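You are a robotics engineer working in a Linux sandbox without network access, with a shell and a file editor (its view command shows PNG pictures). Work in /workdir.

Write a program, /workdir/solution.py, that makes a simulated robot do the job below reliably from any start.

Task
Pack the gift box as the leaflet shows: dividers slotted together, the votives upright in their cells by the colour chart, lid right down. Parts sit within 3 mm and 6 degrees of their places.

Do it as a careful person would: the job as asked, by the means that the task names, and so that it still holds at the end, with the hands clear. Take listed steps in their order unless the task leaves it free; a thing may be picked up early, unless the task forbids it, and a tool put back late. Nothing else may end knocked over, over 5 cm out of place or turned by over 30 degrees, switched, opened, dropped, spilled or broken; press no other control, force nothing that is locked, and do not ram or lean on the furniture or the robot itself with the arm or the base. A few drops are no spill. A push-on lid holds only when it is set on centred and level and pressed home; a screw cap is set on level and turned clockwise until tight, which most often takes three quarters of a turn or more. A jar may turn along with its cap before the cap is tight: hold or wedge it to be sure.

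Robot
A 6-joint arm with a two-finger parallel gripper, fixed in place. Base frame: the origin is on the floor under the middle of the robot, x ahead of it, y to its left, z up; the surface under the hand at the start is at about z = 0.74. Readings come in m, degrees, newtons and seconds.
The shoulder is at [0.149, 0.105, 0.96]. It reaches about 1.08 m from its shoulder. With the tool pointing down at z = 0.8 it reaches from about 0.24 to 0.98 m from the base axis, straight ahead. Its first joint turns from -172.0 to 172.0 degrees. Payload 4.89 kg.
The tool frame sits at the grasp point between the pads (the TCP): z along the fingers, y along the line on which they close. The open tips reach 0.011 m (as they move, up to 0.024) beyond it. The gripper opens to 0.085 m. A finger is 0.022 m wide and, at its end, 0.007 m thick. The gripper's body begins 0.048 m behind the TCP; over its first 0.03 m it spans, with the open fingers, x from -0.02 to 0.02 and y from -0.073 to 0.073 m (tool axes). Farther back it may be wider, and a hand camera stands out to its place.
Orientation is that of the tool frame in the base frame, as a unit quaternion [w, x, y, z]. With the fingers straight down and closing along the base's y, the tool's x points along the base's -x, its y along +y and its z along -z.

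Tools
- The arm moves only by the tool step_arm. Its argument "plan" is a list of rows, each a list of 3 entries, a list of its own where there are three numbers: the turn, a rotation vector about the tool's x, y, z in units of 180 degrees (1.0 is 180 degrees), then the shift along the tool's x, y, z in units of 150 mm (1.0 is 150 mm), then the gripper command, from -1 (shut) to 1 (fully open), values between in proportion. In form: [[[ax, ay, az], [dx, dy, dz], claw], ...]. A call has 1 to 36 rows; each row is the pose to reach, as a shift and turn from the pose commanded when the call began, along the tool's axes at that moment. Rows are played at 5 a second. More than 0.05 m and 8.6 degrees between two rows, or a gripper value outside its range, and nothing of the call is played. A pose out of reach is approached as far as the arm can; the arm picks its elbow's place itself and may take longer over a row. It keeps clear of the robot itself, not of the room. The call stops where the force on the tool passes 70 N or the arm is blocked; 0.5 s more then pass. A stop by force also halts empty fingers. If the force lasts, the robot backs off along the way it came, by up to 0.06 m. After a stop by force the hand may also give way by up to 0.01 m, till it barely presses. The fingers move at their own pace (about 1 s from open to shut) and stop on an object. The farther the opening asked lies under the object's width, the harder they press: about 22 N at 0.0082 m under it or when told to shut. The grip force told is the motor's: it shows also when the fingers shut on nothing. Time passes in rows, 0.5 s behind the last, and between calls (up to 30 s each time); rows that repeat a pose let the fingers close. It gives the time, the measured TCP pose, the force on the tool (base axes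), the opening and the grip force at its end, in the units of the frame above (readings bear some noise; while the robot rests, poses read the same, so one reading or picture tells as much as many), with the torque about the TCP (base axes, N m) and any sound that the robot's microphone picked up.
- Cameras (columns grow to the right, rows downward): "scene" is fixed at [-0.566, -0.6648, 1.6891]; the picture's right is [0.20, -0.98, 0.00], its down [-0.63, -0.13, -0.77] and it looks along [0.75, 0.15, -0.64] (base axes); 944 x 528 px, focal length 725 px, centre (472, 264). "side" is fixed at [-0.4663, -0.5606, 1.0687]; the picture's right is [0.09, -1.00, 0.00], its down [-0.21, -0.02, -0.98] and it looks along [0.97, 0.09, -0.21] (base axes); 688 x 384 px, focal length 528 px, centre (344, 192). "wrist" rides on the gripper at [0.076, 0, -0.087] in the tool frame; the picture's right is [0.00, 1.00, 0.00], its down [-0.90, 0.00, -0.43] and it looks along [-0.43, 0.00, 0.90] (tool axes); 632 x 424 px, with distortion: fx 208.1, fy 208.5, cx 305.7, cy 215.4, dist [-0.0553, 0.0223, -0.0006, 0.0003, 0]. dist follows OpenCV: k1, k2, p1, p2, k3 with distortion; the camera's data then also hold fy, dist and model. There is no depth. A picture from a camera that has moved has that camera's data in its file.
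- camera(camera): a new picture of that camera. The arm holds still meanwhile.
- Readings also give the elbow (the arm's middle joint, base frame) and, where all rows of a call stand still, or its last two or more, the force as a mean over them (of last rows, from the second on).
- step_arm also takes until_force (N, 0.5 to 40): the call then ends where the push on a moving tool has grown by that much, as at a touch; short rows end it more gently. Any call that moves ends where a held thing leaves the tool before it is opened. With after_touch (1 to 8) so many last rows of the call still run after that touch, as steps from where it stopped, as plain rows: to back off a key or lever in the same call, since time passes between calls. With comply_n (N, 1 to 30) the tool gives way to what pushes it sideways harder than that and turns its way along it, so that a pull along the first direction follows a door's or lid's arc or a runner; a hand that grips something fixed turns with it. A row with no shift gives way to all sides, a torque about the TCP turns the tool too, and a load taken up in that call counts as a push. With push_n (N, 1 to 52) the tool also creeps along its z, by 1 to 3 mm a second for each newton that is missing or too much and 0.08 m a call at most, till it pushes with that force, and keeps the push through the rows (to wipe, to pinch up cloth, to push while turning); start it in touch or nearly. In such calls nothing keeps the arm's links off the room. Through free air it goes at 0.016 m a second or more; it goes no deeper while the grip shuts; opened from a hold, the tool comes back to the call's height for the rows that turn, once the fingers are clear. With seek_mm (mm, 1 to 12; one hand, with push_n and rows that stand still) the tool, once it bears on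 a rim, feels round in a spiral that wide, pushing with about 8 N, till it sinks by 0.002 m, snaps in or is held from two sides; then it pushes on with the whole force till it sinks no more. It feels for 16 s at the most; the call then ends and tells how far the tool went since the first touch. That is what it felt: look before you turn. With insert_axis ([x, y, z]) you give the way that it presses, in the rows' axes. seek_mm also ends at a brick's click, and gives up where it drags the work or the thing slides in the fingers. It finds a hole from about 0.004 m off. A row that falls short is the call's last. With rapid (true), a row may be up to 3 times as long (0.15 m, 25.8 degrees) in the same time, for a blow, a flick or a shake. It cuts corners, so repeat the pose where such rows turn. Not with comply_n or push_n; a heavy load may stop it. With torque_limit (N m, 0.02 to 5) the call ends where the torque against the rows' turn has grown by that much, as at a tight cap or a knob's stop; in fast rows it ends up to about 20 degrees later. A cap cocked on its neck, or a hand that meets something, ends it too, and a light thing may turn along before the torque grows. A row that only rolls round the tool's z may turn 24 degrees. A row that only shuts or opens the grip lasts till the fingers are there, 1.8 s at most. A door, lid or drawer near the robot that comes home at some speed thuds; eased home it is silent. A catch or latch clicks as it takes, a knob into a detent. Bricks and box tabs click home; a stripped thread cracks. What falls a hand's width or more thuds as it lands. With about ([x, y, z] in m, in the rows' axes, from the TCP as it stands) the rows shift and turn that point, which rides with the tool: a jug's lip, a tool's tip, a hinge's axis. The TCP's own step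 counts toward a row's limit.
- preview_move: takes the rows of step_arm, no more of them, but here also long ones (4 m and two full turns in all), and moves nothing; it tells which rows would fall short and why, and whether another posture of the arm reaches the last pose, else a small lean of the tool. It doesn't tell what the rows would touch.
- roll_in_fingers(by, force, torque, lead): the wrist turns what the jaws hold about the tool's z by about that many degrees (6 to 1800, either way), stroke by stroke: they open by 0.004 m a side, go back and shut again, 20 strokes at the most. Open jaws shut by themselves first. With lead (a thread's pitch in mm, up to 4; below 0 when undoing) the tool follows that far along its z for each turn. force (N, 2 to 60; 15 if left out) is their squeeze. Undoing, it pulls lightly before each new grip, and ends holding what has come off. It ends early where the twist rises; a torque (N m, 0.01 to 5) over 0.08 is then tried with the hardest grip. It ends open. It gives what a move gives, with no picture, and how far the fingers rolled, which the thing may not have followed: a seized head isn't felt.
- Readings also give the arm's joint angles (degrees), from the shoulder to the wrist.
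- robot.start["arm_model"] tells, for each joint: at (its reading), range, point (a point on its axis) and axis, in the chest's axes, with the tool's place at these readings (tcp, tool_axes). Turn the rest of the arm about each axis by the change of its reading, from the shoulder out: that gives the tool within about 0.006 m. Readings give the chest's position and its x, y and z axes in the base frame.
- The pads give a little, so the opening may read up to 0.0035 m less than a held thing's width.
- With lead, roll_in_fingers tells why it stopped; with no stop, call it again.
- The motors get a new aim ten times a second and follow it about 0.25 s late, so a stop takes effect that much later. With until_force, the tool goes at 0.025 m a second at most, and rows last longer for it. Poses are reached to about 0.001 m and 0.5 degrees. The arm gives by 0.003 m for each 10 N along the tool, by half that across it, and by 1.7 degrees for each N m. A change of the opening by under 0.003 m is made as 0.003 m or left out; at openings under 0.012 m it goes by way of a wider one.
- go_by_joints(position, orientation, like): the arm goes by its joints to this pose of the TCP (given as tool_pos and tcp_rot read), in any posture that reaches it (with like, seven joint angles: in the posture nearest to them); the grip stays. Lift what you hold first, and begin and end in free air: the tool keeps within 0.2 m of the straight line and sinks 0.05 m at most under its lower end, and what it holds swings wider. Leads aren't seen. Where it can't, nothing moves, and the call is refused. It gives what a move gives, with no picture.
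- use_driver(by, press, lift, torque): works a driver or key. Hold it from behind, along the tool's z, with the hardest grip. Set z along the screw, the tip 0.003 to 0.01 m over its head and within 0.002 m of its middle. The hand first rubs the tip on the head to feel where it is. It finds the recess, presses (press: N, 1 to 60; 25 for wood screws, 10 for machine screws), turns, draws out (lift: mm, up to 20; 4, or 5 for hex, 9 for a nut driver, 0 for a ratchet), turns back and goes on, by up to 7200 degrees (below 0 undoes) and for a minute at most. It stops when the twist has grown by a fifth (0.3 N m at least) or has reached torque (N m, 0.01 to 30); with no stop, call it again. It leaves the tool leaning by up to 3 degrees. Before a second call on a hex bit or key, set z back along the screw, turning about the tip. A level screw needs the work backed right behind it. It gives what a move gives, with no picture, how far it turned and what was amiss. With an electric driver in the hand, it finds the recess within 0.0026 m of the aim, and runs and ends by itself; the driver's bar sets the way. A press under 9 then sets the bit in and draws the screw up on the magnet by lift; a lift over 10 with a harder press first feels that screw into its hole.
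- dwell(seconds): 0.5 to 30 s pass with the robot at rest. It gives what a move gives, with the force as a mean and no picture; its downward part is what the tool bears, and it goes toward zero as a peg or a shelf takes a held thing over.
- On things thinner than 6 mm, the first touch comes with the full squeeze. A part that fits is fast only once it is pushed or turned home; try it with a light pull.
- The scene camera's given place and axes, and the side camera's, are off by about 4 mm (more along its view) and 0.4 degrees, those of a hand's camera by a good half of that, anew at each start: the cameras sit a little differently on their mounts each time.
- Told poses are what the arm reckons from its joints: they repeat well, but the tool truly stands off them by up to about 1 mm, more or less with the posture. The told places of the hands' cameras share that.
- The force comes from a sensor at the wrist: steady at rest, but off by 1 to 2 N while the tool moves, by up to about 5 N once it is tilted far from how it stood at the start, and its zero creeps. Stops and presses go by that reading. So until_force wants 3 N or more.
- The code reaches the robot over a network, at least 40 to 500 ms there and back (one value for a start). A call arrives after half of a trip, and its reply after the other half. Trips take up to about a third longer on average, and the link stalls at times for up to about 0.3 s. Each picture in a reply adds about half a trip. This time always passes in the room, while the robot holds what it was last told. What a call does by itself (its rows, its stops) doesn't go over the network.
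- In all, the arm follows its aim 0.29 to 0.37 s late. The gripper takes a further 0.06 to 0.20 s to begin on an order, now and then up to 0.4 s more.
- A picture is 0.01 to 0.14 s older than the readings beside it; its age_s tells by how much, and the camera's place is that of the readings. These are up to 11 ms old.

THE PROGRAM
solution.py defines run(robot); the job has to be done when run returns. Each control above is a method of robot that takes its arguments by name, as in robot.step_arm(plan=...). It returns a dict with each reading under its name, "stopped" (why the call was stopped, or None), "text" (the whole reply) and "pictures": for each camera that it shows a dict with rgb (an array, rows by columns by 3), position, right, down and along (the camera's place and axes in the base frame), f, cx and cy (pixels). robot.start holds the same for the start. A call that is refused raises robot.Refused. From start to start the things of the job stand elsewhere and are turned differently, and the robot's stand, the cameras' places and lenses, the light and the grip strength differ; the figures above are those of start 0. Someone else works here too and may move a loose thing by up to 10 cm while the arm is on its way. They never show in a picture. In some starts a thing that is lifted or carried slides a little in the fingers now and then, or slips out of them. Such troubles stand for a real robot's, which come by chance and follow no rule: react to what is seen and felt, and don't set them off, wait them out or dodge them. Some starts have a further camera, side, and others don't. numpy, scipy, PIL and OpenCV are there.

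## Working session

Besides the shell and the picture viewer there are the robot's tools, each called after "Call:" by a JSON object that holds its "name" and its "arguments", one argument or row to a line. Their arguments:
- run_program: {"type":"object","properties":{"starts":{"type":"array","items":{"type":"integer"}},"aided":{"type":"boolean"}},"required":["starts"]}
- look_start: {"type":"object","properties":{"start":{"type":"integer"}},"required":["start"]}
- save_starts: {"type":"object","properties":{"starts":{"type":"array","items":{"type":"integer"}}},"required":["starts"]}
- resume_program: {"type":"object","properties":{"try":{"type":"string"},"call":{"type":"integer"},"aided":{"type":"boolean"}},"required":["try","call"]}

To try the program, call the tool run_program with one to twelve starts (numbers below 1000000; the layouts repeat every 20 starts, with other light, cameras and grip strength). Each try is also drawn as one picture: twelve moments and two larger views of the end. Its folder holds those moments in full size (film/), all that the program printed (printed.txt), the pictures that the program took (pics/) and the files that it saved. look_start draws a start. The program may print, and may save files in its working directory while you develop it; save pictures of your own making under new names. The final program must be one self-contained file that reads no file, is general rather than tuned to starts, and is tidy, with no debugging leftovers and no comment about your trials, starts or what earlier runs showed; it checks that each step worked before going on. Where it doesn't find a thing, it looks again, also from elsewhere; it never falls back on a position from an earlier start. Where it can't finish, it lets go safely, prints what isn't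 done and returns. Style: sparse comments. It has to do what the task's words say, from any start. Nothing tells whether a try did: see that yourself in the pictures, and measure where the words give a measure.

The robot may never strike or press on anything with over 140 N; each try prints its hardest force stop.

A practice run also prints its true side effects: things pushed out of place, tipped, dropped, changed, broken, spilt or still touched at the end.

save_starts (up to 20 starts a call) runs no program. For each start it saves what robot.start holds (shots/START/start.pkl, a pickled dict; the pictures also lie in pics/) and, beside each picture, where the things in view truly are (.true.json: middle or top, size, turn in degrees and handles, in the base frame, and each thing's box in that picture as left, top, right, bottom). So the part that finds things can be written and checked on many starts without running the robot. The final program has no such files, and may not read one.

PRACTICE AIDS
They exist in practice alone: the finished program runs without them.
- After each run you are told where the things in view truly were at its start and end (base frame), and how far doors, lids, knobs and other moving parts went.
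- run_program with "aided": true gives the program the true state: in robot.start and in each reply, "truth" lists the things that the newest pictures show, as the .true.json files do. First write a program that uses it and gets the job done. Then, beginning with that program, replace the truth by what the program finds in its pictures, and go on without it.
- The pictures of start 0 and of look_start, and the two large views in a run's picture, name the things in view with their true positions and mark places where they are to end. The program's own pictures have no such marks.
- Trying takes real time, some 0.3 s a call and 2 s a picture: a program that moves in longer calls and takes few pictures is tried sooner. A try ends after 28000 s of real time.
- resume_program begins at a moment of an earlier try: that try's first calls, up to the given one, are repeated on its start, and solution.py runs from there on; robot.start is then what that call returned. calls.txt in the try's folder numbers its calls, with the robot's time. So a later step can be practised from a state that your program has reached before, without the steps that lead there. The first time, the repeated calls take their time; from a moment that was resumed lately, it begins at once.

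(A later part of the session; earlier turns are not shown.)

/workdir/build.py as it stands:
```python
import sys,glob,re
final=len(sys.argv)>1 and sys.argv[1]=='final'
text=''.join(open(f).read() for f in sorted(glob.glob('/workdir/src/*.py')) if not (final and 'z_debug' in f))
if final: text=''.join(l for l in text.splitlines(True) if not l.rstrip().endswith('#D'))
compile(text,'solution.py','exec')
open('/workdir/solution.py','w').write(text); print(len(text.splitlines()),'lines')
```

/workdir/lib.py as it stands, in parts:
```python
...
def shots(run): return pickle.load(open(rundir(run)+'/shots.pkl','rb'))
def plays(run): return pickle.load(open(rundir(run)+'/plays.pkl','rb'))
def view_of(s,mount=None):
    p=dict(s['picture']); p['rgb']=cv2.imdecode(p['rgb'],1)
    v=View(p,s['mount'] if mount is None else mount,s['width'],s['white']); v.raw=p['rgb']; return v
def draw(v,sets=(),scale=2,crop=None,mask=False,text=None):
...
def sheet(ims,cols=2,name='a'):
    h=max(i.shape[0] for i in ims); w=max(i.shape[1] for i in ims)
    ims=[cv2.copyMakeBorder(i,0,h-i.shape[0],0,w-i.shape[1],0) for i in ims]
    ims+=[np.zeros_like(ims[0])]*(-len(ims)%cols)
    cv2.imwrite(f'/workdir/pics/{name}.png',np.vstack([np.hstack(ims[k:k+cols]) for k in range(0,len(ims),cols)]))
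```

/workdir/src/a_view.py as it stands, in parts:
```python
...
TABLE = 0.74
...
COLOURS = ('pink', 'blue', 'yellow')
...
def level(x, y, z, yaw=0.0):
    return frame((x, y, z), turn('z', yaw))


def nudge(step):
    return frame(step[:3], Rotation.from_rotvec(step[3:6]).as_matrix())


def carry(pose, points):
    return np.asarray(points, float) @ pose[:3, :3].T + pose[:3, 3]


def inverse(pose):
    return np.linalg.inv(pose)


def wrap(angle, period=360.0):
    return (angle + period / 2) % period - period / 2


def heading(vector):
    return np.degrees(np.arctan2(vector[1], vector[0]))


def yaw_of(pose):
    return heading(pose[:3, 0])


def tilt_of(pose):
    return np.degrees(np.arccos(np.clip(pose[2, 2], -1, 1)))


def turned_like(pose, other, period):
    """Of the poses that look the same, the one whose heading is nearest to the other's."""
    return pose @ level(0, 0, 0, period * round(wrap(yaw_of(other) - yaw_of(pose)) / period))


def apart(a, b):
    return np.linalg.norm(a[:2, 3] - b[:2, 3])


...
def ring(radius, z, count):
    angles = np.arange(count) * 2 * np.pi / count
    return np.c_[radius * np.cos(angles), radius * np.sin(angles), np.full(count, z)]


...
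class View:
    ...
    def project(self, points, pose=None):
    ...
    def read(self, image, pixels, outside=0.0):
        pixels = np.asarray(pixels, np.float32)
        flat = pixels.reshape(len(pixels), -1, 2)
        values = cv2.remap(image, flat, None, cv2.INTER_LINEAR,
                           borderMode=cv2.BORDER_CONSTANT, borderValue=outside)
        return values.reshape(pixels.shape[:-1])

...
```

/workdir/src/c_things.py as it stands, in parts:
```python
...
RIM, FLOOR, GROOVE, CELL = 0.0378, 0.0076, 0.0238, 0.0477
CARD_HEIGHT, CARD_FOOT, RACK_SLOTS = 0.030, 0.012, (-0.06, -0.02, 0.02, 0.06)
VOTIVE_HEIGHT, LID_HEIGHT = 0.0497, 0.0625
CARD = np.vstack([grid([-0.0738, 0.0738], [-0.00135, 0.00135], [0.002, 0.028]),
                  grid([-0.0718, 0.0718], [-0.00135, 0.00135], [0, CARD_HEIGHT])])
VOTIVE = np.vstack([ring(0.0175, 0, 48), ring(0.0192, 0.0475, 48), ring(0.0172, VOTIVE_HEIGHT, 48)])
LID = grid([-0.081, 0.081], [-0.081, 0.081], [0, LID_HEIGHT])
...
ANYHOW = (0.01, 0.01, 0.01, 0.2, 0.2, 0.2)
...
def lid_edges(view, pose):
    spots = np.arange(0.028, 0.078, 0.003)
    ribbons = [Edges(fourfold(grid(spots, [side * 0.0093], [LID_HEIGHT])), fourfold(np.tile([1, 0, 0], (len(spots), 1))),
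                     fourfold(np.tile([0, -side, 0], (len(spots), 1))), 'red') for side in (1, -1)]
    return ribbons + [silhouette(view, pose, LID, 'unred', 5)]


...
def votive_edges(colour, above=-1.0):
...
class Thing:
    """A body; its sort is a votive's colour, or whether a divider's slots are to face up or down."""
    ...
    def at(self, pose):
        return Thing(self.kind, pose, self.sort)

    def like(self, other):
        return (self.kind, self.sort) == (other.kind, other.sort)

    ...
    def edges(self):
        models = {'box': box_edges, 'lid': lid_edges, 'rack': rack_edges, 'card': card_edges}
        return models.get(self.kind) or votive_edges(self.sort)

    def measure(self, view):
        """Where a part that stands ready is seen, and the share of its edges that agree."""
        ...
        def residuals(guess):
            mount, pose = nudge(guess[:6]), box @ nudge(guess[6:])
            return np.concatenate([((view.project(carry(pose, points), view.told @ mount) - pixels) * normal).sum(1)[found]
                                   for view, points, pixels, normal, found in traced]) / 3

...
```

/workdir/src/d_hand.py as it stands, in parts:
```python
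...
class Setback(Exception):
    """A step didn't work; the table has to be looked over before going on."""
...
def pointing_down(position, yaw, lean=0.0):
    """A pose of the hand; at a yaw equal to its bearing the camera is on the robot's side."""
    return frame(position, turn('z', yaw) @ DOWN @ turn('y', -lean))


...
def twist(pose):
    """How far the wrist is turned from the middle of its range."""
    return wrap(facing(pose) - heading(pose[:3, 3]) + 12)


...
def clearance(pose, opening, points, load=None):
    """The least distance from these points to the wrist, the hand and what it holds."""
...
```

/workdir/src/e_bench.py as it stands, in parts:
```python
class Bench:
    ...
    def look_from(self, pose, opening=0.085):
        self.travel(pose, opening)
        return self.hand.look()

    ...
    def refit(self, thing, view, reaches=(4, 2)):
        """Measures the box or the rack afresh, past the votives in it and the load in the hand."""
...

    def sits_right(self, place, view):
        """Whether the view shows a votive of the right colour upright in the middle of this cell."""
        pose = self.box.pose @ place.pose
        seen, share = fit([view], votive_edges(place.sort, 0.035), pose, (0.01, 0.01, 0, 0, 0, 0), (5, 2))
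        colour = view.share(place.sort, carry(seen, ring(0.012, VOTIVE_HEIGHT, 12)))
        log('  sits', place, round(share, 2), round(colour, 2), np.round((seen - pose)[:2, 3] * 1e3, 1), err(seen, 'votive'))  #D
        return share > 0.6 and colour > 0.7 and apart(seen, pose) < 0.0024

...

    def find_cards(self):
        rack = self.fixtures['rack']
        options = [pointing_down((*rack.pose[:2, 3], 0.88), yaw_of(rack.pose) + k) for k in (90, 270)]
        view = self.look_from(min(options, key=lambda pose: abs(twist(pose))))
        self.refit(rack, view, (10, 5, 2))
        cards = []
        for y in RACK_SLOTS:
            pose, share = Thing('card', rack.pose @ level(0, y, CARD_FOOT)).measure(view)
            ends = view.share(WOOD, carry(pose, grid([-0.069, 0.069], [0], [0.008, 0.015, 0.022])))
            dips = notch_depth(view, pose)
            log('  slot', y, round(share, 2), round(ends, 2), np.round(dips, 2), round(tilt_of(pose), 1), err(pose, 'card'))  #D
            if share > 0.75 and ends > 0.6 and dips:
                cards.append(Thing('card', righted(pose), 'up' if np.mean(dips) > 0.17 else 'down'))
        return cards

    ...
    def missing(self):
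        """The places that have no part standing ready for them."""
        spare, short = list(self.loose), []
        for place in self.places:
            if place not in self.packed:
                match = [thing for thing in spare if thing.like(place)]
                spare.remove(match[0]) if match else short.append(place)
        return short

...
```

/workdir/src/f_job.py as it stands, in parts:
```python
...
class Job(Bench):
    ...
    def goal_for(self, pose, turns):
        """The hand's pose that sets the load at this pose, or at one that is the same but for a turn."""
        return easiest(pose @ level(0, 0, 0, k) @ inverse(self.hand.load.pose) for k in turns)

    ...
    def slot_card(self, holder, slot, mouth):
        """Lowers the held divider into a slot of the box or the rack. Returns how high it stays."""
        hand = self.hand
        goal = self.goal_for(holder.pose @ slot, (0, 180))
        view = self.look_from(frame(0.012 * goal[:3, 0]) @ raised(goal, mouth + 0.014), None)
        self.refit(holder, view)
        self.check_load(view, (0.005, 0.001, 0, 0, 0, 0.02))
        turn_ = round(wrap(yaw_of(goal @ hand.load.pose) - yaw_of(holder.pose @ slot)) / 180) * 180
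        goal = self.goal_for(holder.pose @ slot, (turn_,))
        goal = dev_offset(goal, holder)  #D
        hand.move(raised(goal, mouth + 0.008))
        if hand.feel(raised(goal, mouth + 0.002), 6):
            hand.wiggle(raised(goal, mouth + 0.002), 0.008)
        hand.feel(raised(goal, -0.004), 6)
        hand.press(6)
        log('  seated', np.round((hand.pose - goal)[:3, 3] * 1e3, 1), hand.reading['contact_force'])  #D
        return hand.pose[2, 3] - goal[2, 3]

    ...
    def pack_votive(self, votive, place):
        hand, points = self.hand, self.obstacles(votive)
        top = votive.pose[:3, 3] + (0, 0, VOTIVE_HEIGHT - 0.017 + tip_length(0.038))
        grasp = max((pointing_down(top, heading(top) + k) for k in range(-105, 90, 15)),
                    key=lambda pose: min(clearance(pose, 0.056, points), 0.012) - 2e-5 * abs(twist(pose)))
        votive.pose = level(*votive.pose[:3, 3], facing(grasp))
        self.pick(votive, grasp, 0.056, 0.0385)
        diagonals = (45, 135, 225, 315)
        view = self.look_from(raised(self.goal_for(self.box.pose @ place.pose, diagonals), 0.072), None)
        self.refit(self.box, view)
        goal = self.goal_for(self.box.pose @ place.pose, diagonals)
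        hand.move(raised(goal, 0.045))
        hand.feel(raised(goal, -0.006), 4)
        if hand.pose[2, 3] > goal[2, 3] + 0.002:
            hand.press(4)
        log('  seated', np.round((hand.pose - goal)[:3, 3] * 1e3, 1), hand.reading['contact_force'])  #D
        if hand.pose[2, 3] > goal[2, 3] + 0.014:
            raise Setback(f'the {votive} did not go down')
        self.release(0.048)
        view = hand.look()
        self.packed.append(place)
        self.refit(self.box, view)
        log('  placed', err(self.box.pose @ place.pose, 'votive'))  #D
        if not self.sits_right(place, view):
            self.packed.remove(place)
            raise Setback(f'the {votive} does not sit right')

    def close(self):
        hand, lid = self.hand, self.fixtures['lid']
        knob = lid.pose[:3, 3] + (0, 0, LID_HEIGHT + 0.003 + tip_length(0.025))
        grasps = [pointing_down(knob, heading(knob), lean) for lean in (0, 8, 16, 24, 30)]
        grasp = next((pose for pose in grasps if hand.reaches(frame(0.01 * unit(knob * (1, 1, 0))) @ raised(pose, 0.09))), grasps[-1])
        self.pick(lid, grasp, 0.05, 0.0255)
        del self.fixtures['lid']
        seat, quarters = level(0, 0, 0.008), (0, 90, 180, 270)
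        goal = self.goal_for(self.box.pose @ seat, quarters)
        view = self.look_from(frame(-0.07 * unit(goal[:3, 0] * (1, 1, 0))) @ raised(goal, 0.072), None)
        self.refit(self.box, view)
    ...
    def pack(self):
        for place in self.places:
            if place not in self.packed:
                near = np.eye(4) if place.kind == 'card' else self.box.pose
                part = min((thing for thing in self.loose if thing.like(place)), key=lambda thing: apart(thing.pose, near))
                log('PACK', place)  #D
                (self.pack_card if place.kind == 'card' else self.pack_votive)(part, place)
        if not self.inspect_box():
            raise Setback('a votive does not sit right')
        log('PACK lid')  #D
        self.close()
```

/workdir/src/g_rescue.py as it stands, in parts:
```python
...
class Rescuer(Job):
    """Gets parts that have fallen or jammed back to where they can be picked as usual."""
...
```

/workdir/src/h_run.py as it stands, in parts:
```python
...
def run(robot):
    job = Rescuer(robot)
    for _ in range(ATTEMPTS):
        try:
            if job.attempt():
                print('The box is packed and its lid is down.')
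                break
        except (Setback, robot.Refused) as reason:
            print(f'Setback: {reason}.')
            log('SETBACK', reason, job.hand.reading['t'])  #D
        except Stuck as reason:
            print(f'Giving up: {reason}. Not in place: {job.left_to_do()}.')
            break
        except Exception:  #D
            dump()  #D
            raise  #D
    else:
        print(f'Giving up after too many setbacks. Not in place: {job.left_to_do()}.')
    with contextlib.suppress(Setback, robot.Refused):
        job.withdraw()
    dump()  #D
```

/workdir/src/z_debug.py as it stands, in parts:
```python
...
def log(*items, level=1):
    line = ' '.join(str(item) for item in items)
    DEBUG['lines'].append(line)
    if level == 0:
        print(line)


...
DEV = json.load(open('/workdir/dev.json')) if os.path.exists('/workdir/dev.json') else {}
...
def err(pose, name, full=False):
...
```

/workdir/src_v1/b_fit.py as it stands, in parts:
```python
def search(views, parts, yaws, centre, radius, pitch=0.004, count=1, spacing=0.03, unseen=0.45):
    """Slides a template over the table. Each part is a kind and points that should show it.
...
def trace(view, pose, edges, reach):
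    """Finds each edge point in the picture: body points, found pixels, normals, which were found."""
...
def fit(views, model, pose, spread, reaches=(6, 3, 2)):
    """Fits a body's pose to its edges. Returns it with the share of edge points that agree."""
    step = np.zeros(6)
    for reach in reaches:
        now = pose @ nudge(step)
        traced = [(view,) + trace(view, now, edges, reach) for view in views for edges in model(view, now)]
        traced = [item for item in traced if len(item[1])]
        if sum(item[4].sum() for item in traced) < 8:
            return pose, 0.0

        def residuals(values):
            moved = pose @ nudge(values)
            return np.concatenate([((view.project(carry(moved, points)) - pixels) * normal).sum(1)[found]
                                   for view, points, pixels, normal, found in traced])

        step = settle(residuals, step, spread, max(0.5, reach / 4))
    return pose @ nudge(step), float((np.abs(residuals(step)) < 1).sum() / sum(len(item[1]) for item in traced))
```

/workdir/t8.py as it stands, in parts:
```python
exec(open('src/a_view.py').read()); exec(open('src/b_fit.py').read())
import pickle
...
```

```bash
cd /workdir && python3 - <<'E'
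from lib import *
ims=[]
for r,i in (('14.29',72),('14.36',67),('14.38',72)):
    S=shots(r); s=S[i]; v=view_of(s)
    t=[t for t in s['truth'] if t['name']=='gift lid'][0]
    pose=level(*t['centre'][:2],TABLE,t['yaw'])
    pose,share=Thing('lid',pose).measure(v)
    sets=[]
    for e in lid_edges(v,pose):
        pts,pix,nor,found=trace(v,pose,e,2)
        miss=np.abs(((v.project(carry(pose,pts))-pix)*nor).sum(1))
        ok=found&(miss<1)
        sets+=[(carry(pose,pts[ok]),(0,255,0)),(carry(pose,pts[~ok]),(0,0,255))]
    ims.append(draw(v,sets,scale=1.2,text=f'{r} {share:.2f}'))
for r,i in (('14.32',65),('14.35',74),('14.32',95)):
    S=shots(r); s=S[i]; v=view_of(s)
    sets=[]
    for t in [t for t in s['truth'] if t['name']=='votive']:
        pose=level(*t['centre'][:2],TABLE+FLOOR)
        col=max(COLOURS,key=lambda c:v.share(c,carry(pose,ring(.012,VOTIVE_HEIGHT,12))))
        m=votive_edges(col,.035)
        pose,share=fit([v],m,pose,(0.01,0.01,0,0,0,0),(5,2))
        for e in m(v,pose):
            pts,pix,nor,found=trace(v,pose,e,2)
            miss=np.abs(((v.project(carry(pose,pts))-pix)*nor).sum(1))
            ok=found&(miss<1)
            sets+=[(carry(pose,pts[ok]),(0,255,0)),(carry(pose,pts[~ok]),(0,0,255))]
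    ims.append(draw(v,sets,scale=2.4,crop=(150,60,466,272),text=f'{r}'))
sheet([ims[0],ims[1],ims[3],ims[4]],2)
E
```

```text
Traceback (most recent call last):
  File "<stdin>", line 1, in <module>
  File "/workdir/lib.py", line 2, in <module>
    for f in sorted(glob.glob('/workdir/src/*.py')): exec(compile(open(f).read(),f,'exec'))
                                                          ~~~~~~~^^^^^^^^^^^^^^^^^^^^^^^^^
  File "/workdir/src/h_run.py", line 2
    def attempt(self):
IndentationError: unexpected indent
```

View /workdir/pics/a.png

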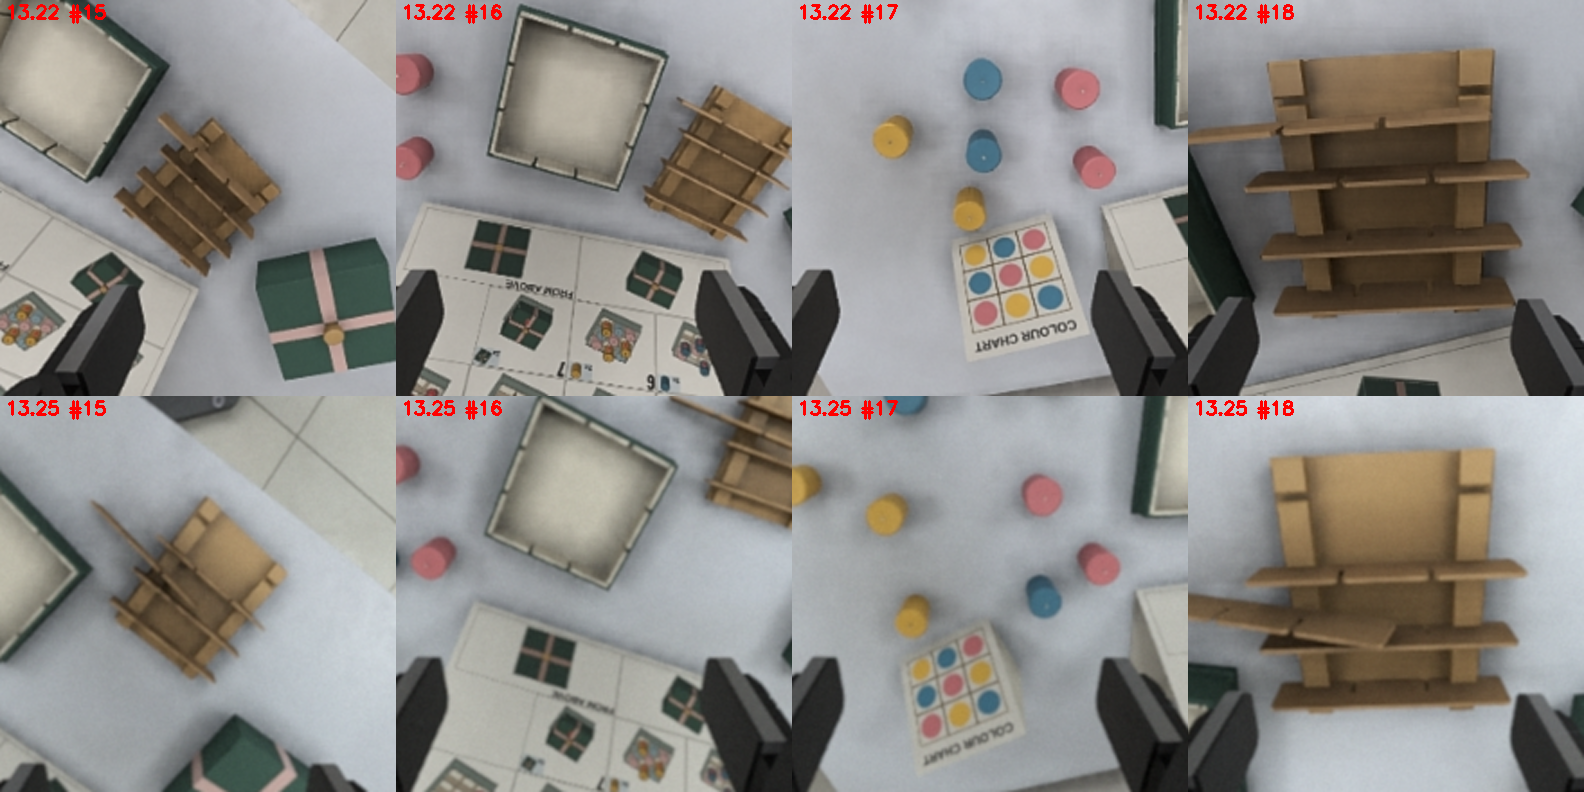

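```bash
cd /workdir && python3 - <<'E'
s=open('src/h_run.py').read()
s='\n\nclass Packer(Rescuer):\n    """Works towards the packed box from whatever state the table is in."""\n'+s.replace('job = Rescuer(robot)','job = Packer(robot)')
open('src/h_run.py','w').write(s)
E
cat > t18.py <<'E'
from lib import *
def marks(v,pose,m):
    sets=[]
    for e in m(v,pose):
        pts,pix,nor,found=trace(v,pose,e,2)
        miss=np.abs(((v.project(carry(pose,pts))-pix)*nor).sum(1))
        ok=found&(miss<1)
        sets+=[(carry(pose,pts[ok]),(0,255,0)),(carry(pose,pts[~ok]),(0,0,255))]
    return sets
if __name__=='__main__':
  ims=[]
  for r,i in (('14.29',72),('14.36',67)):
    S=shots(r); s=S[i]; v=view_of(s)
    t=[t for t in s['truth'] if t['name']=='gift lid'][0]
    pose=level(*t['centre'][:2],TABLE,t['yaw'])
    pose,share=Thing('lid',pose).measure(v)
    ims.append(draw(v,marks(v,pose,lid_edges),scale=1.2,text=f'{r} {share:.2f}'))
  for r,i in (('14.32',65),('14.35',74)):
    S=shots(r); s=S[i]; v=view_of(s)
    sets=[]
    for t in [t for t in s['truth'] if t['name']=='votive']:
        pose=level(*t['centre'][:2],TABLE+FLOOR)
        col=max(COLOURS,key=lambda c:v.share(c,carry(pose,ring(.012,VOTIVE_HEIGHT,12))))
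        m=votive_edges(col,.035)
        pose,share=fit([v],m,pose,(0.01,0.01,0,0,0,0),(5,2))
        sets+=marks(v,pose,m)
    ims.append(draw(v,sets,scale=2.4,crop=(150,60,466,272),text=f'{r}'))
  sheet(ims,2)
E
python3 t18.py
```

```text
(no output)
```

View /workdir/pics/a.png

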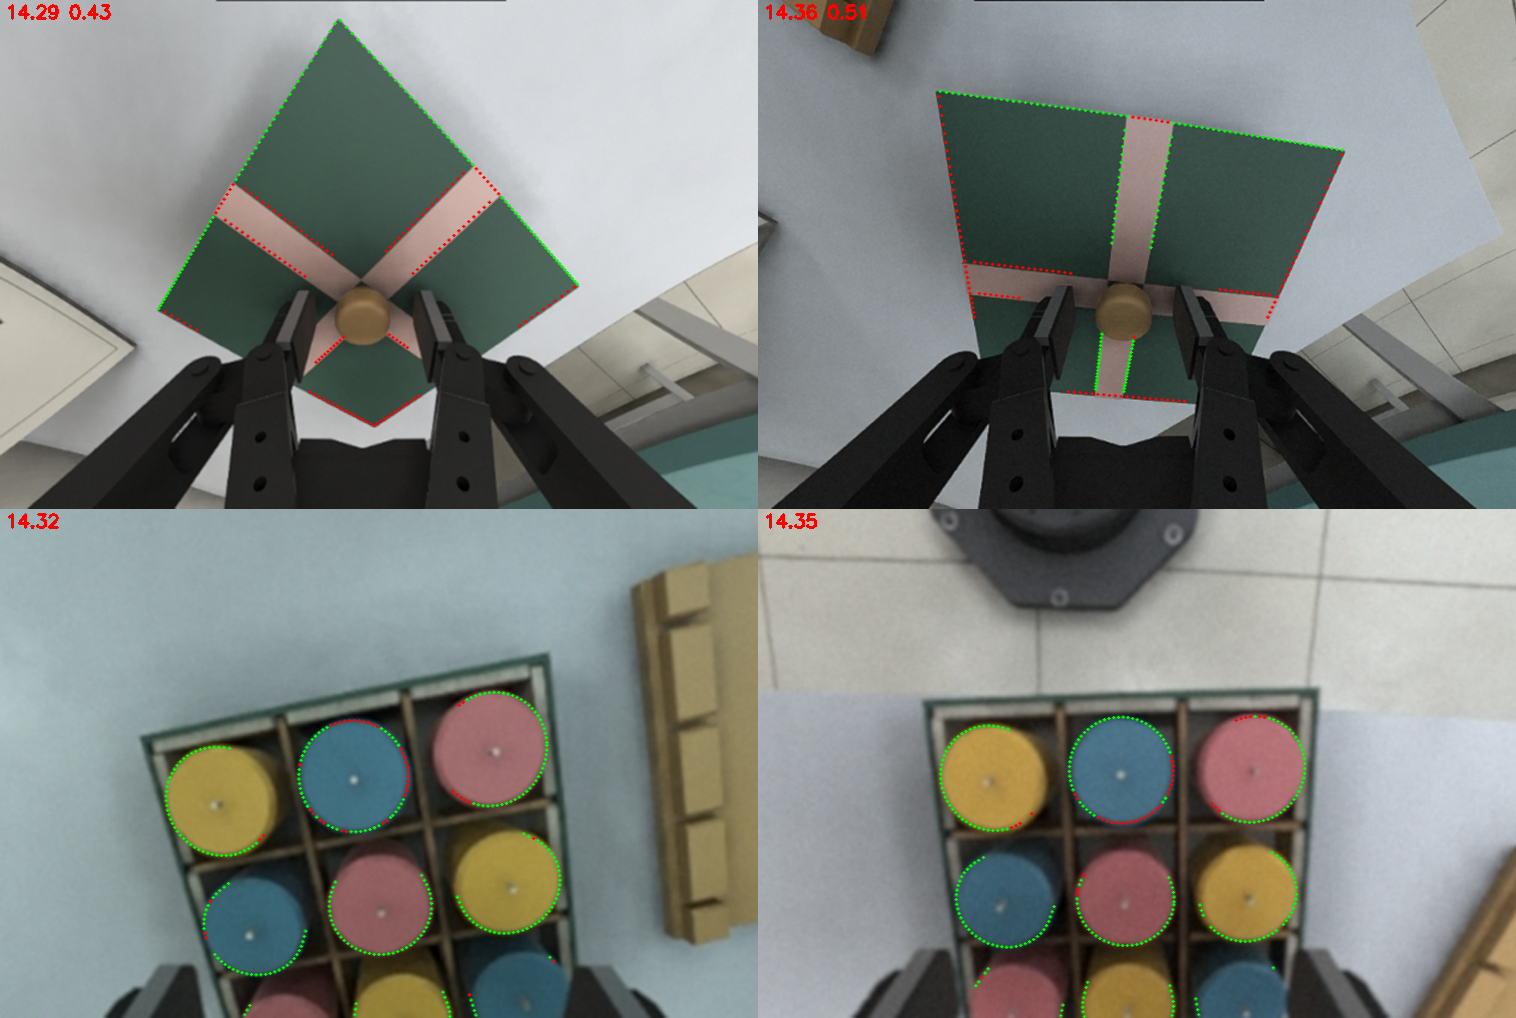

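```bash
cd /workdir && cat > t19.py <<'E'
from lib import *
import re
from scipy.optimize import least_squares
data=[]
for d in sorted(glob.glob('runs/014_*')):
    S=pickle.load(open(d+'/shots.pkl','rb'))
    idx=[int(re.search(r'#(\d+)',l).group(1)) for l in open(d+'/log.txt') if 'sight lid' in l][:2]
    if len(idx)<2: continue
    views=[view_of(S[i]) for i in idx]
    t=[t for t in S[idx[0]]['truth'] if t['name']=='gift lid'][0]
    pose=level(*t['centre'][:2],TABLE,t['yaw'])
    out=[fit([v],lid_edges,pose,ANYHOW,(9,4,2)) for v in views]+[fit(views,lid_edges,pose,ANYHOW,(9,4,2))]
    p=out[2][0]; res=[]
    for v in views:
        for e in lid_edges(v,p):
            pts,pix,nor,found=trace(v,p,e,3)
            depth=((carry(p,pts)-v.pose[:3,3])@v.pose[:3,2])
            miss=((pix-v.project(carry(p,pts)))*nor).sum(1)*depth/208
            res.append(np.median(miss[found])*1e3)
    print(d[-7:],[(round((p[2,3]-TABLE)*1e3,1),round(tilt_of(p),1),round(s,2)) for p,s in out],np.round(res,2))
E
python3 t19.py | sed 's/np.float64//g'
```

```text
start28 [((1.0), (0.2), 0.96), ((1.0), (0.2), 0.94), ((1.0), (0.2), 0.95)] [-0.04  0.01  0.1  -0.01  0.03 -0.01]
start29 [((1.0), (0.3), 0.96), ((1.4), (0.3), 0.95), ((1.3), (0.3), 0.95)] [ 0.01 -0.05  0.03 -0.03 -0.01 -0.01]
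start30 [((0.9), (0.1), 0.93), ((0.9), (0.1), 0.92), ((0.9), (0.1), 0.93)] [-0.06 -0.08  0.07 -0.01  0.05  0.01]
start31 [((0.9), (0.2), 0.96), ((1.1), (0.3), 0.93), ((1.0), (0.2), 0.94)] [ 0.25  0.08  0.03  0.15  0.05 -0.05]
start32 [((0.8), (0.1), 0.94), ((1.1), (0.2), 0.92), ((1.0), (0.2), 0.93)] [-0.03  0.03  0.21  0.07  0.03 -0.14]
start33 [((1.0), (0.3), 0.93), ((1.0), (0.4), 0.94), ((1.0), (0.3), 0.93)] [-0.08 -0.06  0.05  0.02 -0.03  0.03]
start34 [((0.9), (0.2), 0.93), ((1.0), (0.2), 0.93), ((1.0), (0.2), 0.93)] [ 0.02 -0.04  0.1   0.02 -0.01 -0.02]
start36 [((1.3), (0.1), 0.95), ((1.3), (0.2), 0.93), ((1.4), (0.1), 0.94)] [ 0.08  0.1   0.04  0.19  0.24 -0.01]
start37 [((1.1), (0.2), 0.95), ((1.0), (0.3), 0.93), ((1.0), (0.3), 0.94)] [ 0.12  0.12 -0.    0.21  0.05 -0.01]
start38 [((1.0), (0.3), 0.96), ((1.2), (0.3), 0.94), ((1.1), (0.2), 0.95)] [ 0.09  0.08 -0.04  0.05 -0.03  0.01]
start39 [((1.2), (0.2), 0.93), ((1.4), (0.3), 0.93), ((1.3), (0.2), 0.93)] [ 0.04 -0.02  0.02  0.01  0.05  0.01]
```

```bash
cd /workdir && sed -i 's/VOTIVE_HEIGHT, LID_HEIGHT = 0.0497, 0.0625/VOTIVE_HEIGHT, LID_HEIGHT = 0.0497, 0.0635/' src/c_things.py && python3 - <<'E'
s=open('src/b_fit.py').read()
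old="    return pose @ nudge(step), float((np.abs(residuals(step)) < 1).sum() / sum(len(item[1]) for item in traced))"
new="""    nearest = min(np.linalg.norm(view.pose[:3, 3] - pose[:3, 3]) for view in views)
    agree = np.abs(residuals(step)) < np.clip(0.001 * views[0].focal[0] / nearest, 1, 1.6)
    return pose @ nudge(step), float(agree.sum() / sum(len(item[1]) for item in traced))"""
assert old in s
open('src/b_fit.py','w').write(s.replace(old,new))
E
cat > t20.py <<'E'
from lib import *
import re
rows=[]
for d in sorted(glob.glob('runs/014_*')):
    S=pickle.load(open(d+'/shots.pkl','rb'))
    L=[l for l in open(d+'/log.txt') if 'sits' in l]
    idx=[int(re.search(r'#(\d+)',l).group(1)) for l in L]
    full=[i for i in set(idx) if idx.count(i)==9]
    for i in sorted(full)[:2]:
        s=S[i]; v=view_of(s)
        for t in [t for t in s['truth'] if t['name']=='votive']:
            pose=level(*t['centre'][:2],TABLE+FLOOR)
            col=max(COLOURS,key=lambda c:v.share(c,carry(pose,ring(.012,VOTIVE_HEIGHT,12))))
            m=votive_edges(col,.035)
            p,share=fit([v],m,pose,(0.01,0.01,0,0,0,0),(5,2))
            e=m(v,p)[0]
            pts,pix,nor,found=trace(v,p,e,3)
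            depth=((carry(p,pts)-v.pose[:3,3])@v.pose[:3,2])
            miss=((pix-v.project(carry(p,pts)))*nor).sum(1)*depth/208
            rows.append((COLOURS.index(col),share,np.median(miss[found])*1e3,np.linalg.norm(v.pose[:2,3]-p[:2,3])*1e3,len(pts),found.mean(),apart(p,pose)*1e3))
rows=np.array(rows)
for c in range(3):
  for a,b in ((0,30),(30,60),(60,90),(90,200)):
    r=rows[(rows[:,0]==c)&(rows[:,3]>=a)&(rows[:,3]<b)]
    if len(r): print(COLOURS[c],a,b,len(r),'share min/mean',r[:,1].min().round(2),r[:,1].mean().round(2),'inward mm',r[:,2].mean().round(2),'n',r[:,4].min(),'found',r[:,5].min().round(2),'off',r[:,6].max().round(1))
E
python3 t20.py
```

```text
pink 0 30 4 share min/mean 0.78 0.85 inward mm -0.47 n 72.0 found 1.0 off 1.5
pink 30 60 28 share min/mean 0.82 0.95 inward mm -0.22 n 41.0 found 1.0 off 2.2
pink 60 90 8 share min/mean 0.91 0.97 inward mm -0.18 n 42.0 found 1.0 off 2.1
pink 90 200 20 share min/mean 0.93 0.98 inward mm -0.13 n 20.0 found 1.0 off 2.3
blue 0 30 18 share min/mean 0.51 0.74 inward mm -0.55 n 61.0 found 1.0 off 1.6
blue 30 60 3 share min/mean 0.78 0.85 inward mm -0.28 n 46.0 found 1.0 off 1.6
blue 60 90 17 share min/mean 0.88 0.98 inward mm -0.13 n 38.0 found 1.0 off 2.0
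blue 90 200 22 share min/mean 0.79 0.96 inward mm -0.07 n 19.0 found 1.0 off 1.8
yellow 0 30 1 share min/mean 0.77 0.77 inward mm -0.35 n 75.0 found 1.0 off 0.4
yellow 30 60 16 share min/mean 0.89 0.96 inward mm -0.22 n 46.0 found 1.0 off 1.5
yellow 60 90 21 share min/mean 0.91 0.99 inward mm -0.15 n 35.0 found 1.0 off 1.7
yellow 90 200 22 share min/mean 0.92 0.99 inward mm -0.15 n 26.0 found 1.0 off 2.2
```

```bash
cd /workdir && cat > t21.py <<'E'
from lib import *
import re, lib
items=[]
for d in sorted(glob.glob('runs/014_*')):
    S=pickle.load(open(d+'/shots.pkl','rb'))
    L=[l for l in open(d+'/log.txt') if 'sits' in l]
    idx=[int(re.search(r'#(\d+)',l).group(1)) for l in L]
    full=[i for i in set(idx) if idx.count(i)==9]
    for i in sorted(full)[:1]:
        s=S[i]; v=view_of(s)
        for t in [t for t in s['truth'] if t['name']=='votive']:
            pose=level(*t['centre'][:2],TABLE+FLOOR)
            col=max(COLOURS,key=lambda c:v.share(c,carry(pose,ring(.012,VOTIVE_HEIGHT,12))))
            items.append((v,pose,col))
for r,h,r2,h2 in ((.0192,.0475,.0172,.0497),(.0195,.0475,.0172,.0497),(.0197,.0475,.0172,.0497),(.0195,.048,.0175,.050),(.0195,.0485,.0175,.050),(.0197,.047,.0172,.0497),(.0195,.049,.0175,.050),(.0197,.048,.0172,.050),(.02,.047,.0172,.050)):
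    lib.VOTIVE=np.vstack([ring(0.0175, 0, 48), ring(r,h, 48), ring(r2,h2, 48)])
    out=[]
    for v,pose,col in items:
        p,share=fit([v],votive_edges(col,.035),pose,(0.01,0.01,0,0,0,0),(5,2))
        out.append((share,apart(p,pose)*1e3))
    out=np.array(out); print(r,h,r2,h2,np.percentile(out[:,0],[0,5,25,50]).round(2),out[:,1].mean().round(2),out[:,1].max().round(2))
E
python3 t21.py; python3 - <<'E'
from lib import *
s=shots('14.28')[60]; print([t for t in s['truth'] if t['name'] in('votive','gift lid')][:1])
E
```

```text
0.0192 0.0475 0.0172 0.0497 [0.55 0.75 0.92 0.98] 1.09 2.35
0.0195 0.0475 0.0172 0.0497 [0.74 0.89 1.   1.  ] 0.97 1.98
0.0197 0.0475 0.0172 0.0497 [0.83 0.94 1.   1.  ] 0.93 2.14
0.0195 0.048 0.0175 0.05 [0.78 0.91 1.   1.  ] 0.92 2.09
0.0195 0.0485 0.0175 0.05 [0.8  0.92 1.   1.  ] 0.91 2.28
0.0197 0.047 0.0172 0.0497 [0.8  0.95 1.   1.  ] 0.99 2.13
0.0195 0.049 0.0175 0.05 [0.82 0.93 0.98 1.  ] 0.95 2.52
0.0197 0.048 0.0172 0.05 [0.84 0.93 1.   1.  ] 0.91 2.35
0.02 0.047 0.0172 0.05 [0.88 0.92 0.98 1.  ] 0.95 2.36
[{'name': 'votive', 'centre': [0.397, -0.365, 0.776], 'size': [0.039, 0.039, 0.056], 'yaw': 97.0, 'tilt': 0, 'foot_top_z': [0.748, 0.804]}]
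```

```bash
cd /workdir && sed -i 's/ring(0.0192, 0.0475, 48), ring(0.0172, VOTIVE_HEIGHT, 48)/ring(0.0197, 0.048, 48), ring(0.0172, VOTIVE_HEIGHT, 48)/; s/VOTIVE_HEIGHT, LID_HEIGHT = 0.0497/VOTIVE_HEIGHT, LID_HEIGHT = 0.050/' src/c_things.py; grep -B7 -A1 'slipped' runs/014_start37/log.txt | cut -c1-260; python3 - <<'E'
from lib import *
P=plays('14.37')
for k,p in enumerate(P):
    if 'left the tool' in p['text'] : print(k,p['t'],p['text'][:900])
E
grep -h -A14 'slipped' runs/014_start37/log.txt | grep -v '^   ' | cut -c1-150; grep -E '^pink' runs/014_start37/log.txt | head -8
```

```text
   play 4 {} 234.3 (0.3389,-0.3691,0.8245) yaw 117.74 tilt 180.0 miss [ 0.1 -0.1 -0.2] 0.1 [0.0, -0.4, 0.3] 0.0561 
   play 6 {'until_force': 4.0} 236.6 (0.3389,-0.3687,0.7947) yaw 117.74 tilt 180.0 miss [ 0.1  0.3 -0. ] 0.1 [0.0, -0.6, 0.5] 0.0561 
   shot 38
  sight pink votive 1.0 [0.1 0.2 0. ] 0.0 #38 [truth-est [ 0.1 -0.2  0. ] yaw 0.0 tilt 0]
   play 2 {} 238.6 (0.3389,-0.3686,0.7949) yaw 117.74 tilt 180.0 miss [0.1 0.3 0.2] 0.06 [-0.2, -0.7, 0.8] 0.0385 
  grip 0.0385 27.0
   play 13 {} 240.3 (0.3622,-0.3559,0.8749) yaw 124.56 tilt 179.8 miss [-177.1  -97.5    0.4] 52.04 [-0.3, -0.5, 0.0] 0.0 stopped in row 5: the held thing left the tool; the commanded pose is 
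SETBACK the pink votive slipped out of the fingers 240.3
   play 14 {} 243.9 (0.6190,-0.1015,1.0893) yaw 170.48 tilt 179.8 miss [ 0.5  0.1 -0.7] 0.3 [-0.4, -0.7, 0.1] 0.0851 
103 240.3 t: 240.3
tool_pos: [0.3622, -0.3559, 0.8749]
tcp_rot: [0.001, 0.465, 0.885, -0.001]
contact_force: [-0.3, -0.5, 0.0]
torque: [0.06, -0.05, 0.01]
gripper_width: 0.0
gripper_force: 22.2
joint angles: [-66.3, 7.7, 0.0, 124.7, 132.6, 90.1, -10.9]
elbow: [0.0889, -0.0499, 1.3808]
joints allow a turn about the tool's z of: [180.0, -160.0]
chest position: [-0.0002, 0.0001, 0.9599]
chest axes: [[1.0, 0.0, 0.0], [0.0, 1.0, 0.0], [0.0, 0.0, 1.0]]
stopped in row 5: the held thing left the tool; the commanded pose is now the measured one
SETBACK the pink votive slipped out of the fingers 240.3
box 0.56 (0.5354,-0.3259,0.7400) yaw 42.00 tilt 0.0
lid 0.67 (0.9104,-0.0259,0.7400) yaw 24.00 tilt 0.0
rack 0.73 (0.6908,-0.1659,0.7400) yaw 30.00 tilt 0.0
chart 0.92 (0.5100,-0.7550,0.7400) yaw -136.00 tilt 0.0
leaflet 0.82 (0.7430,-0.4700,0.7400) yaw -132.00 tilt 0.0
lid 0.97 (0.9096,-0.0279,0.7418) yaw 22.29 tilt 0.1
pink 0.96 0.82 (0.3516,-0.3581,0.7400) yaw 0.00 tilt 0.0
pink 0.74 0.4 (0.5383,-0.3276,0.7400) yaw 0.00 tilt 0.0
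pink 0.97 0.88 (0.3391,-0.3684,0.7400) yaw 0.00 tilt 0.0
pink 0.95 0.85 (0.4471,-0.4228,0.7400) yaw 0.00 tilt 0.0
pink 0.95 0.95 (0.5853,-0.4616,0.7400) yaw 0.00 tilt 0.0
pink 0.14 0.62 (0.9594,-0.9115,0.7400) yaw 0.00 tilt 0.0
pink 0.96 0.82 (0.3516,-0.3581,0.7400) yaw 0.00 tilt 0.0
pink 0.74 0.4 (0.5383,-0.3276,0.7400) yaw 0.00 tilt 0.0
pink 0.69 0.42 (0.5327,-0.3951,0.7400) yaw 0.00 tilt 0.0
pink 0.1 0.53 (0.9568,-0.9102,0.7400) yaw 0.00 tilt 0.0
```

```bash
cd /workdir && python3 - <<'E'
import re
def sub(f,old,new):
    s=open(f).read(); assert old in s,(f,old); open(f,'w').write(s.replace(old,new))
s=open('src/e_bench.py').read()
a=s.index('    def sits_right'); b=s.index('    def find_cards')
s=s[:a]+'''    def in_cell(self, place, view):
        """The votive of the right colour that the view shows upright in this cell, or None."""
        pose = self.box.pose @ place.pose
        seen, share = place.at(pose).measure(view)
        colour = view.share(place.sort, carry(seen, ring(0.012, VOTIVE_HEIGHT, 12)))
        log('  sits', place, round(share, 2), round(colour, 2), round(apart(seen, pose) * 1e3, 1), np.round((seen - pose)[:2, 3] * 1e3, 1), err(seen, 'votive'))  #D
        return place.at(seen) if share > 0.55 and colour > 0.7 and apart(seen, pose) < 0.006 else None

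    def inspect_box(self):
        """Measures the box and the votives in it; one that isn't in its cell no longer counts as packed."""
        box = self.box
        view = self.look_from(pointing_down((*box.pose[:2, 3], 0.88), heading(box.pose[:3, 3]) - 12, -10))
        self.refit(box, view, (10, 5, 2))
        found = {place: self.in_cell(place, view) for place in self.packed if place.kind == 'votive'}
        self.packed = [place for place in self.packed if found.get(place, True)]
        return found

'''+s[b:]
s=s.replace("""                match = [thing for thing in spare if thing.like(place)]
                spare.remove(match[0]) if match else short.append(place)
""","""                match = next((thing for thing in spare if thing.like(place)), None)
                if match:
                    spare.remove(match)
                else:
                    short.append(place)
""")
open('src/e_bench.py','w').write(s)
sub('src/c_things.py',"""        return models.get(self.kind) or votive_edges(self.sort)
""","""        boxed = self.pose[2, 3] > TABLE + FLOOR / 2
        return models.get(self.kind) or votive_edges(self.sort, 0.035 if boxed else -1.0)
""")
sub('src/f_job.py',"""        grasp = max((pointing_down(top, heading(top) + k) for k in range(-105, 90, 15)),
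                    key=lambda pose: min(clearance(pose, 0.056, points), 0.012) - 2e-5 * abs(twist(pose)))
""","""        options = [pointing_down(top, yaw_of(self.box.pose) + k) for k in range(0, 360, 15)]
        grasp = max((pose for pose in options if abs(twist(pose)) < 98),
                    key=lambda pose: min(clearance(pose, 0.056, points), 0.012) - 2e-5 * abs(twist(pose)))
""")
sub('src/f_job.py',"""        if not self.sits_right(place, view):
            self.packed.remove(place)
            raise Setback(f'the {votive} does not sit right')
""","""        if not self.in_cell(place, view):
            self.packed.remove(place)
            raise Setback(f'the {votive} does not sit right')

    def centre_votives(self):
        \"\"\"Sets down anew every votive that stands off the middle of its cell. True if there was none.\"\"\"
        found = self.inspect_box()
        if not all(found.values()):
            raise Setback('a votive is not in its cell')
        askew = [place for place, votive in found.items() if apart(votive.pose, self.box.pose @ place.pose) > 0.0026]
        askew = list(found)[:DEV.pop('askew', 0)] or askew  #D
        for place in askew:
            log('CENTRE', place, level=0)  #D
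            self.packed.remove(place)
            self.pack_votive(found[place], place)
        return not askew
""")
sub('src/f_job.py',"""        if not self.inspect_box():
            raise Setback('a votive does not sit right')
""","""        if not self.centre_votives():
            self.centre_votives()
""")
sub('src/f_job.py',"""        turn_ = round(wrap(yaw_of(goal @ hand.load.pose) - yaw_of(holder.pose @ slot)) / 180) * 180
        goal = self.goal_for(holder.pose @ slot, (turn_,))
""","""        goal = turned_like(holder.pose @ slot, goal @ hand.load.pose, 180) @ inverse(hand.load.pose)
""")
sub('src/f_job.py',"LID_HEIGHT + 0.003 + tip_length","LID_HEIGHT + 0.0025 + tip_length")
E
echo '{"askew": 3}' > dev.json; python3 build.py
```

```text
1613 lines
```

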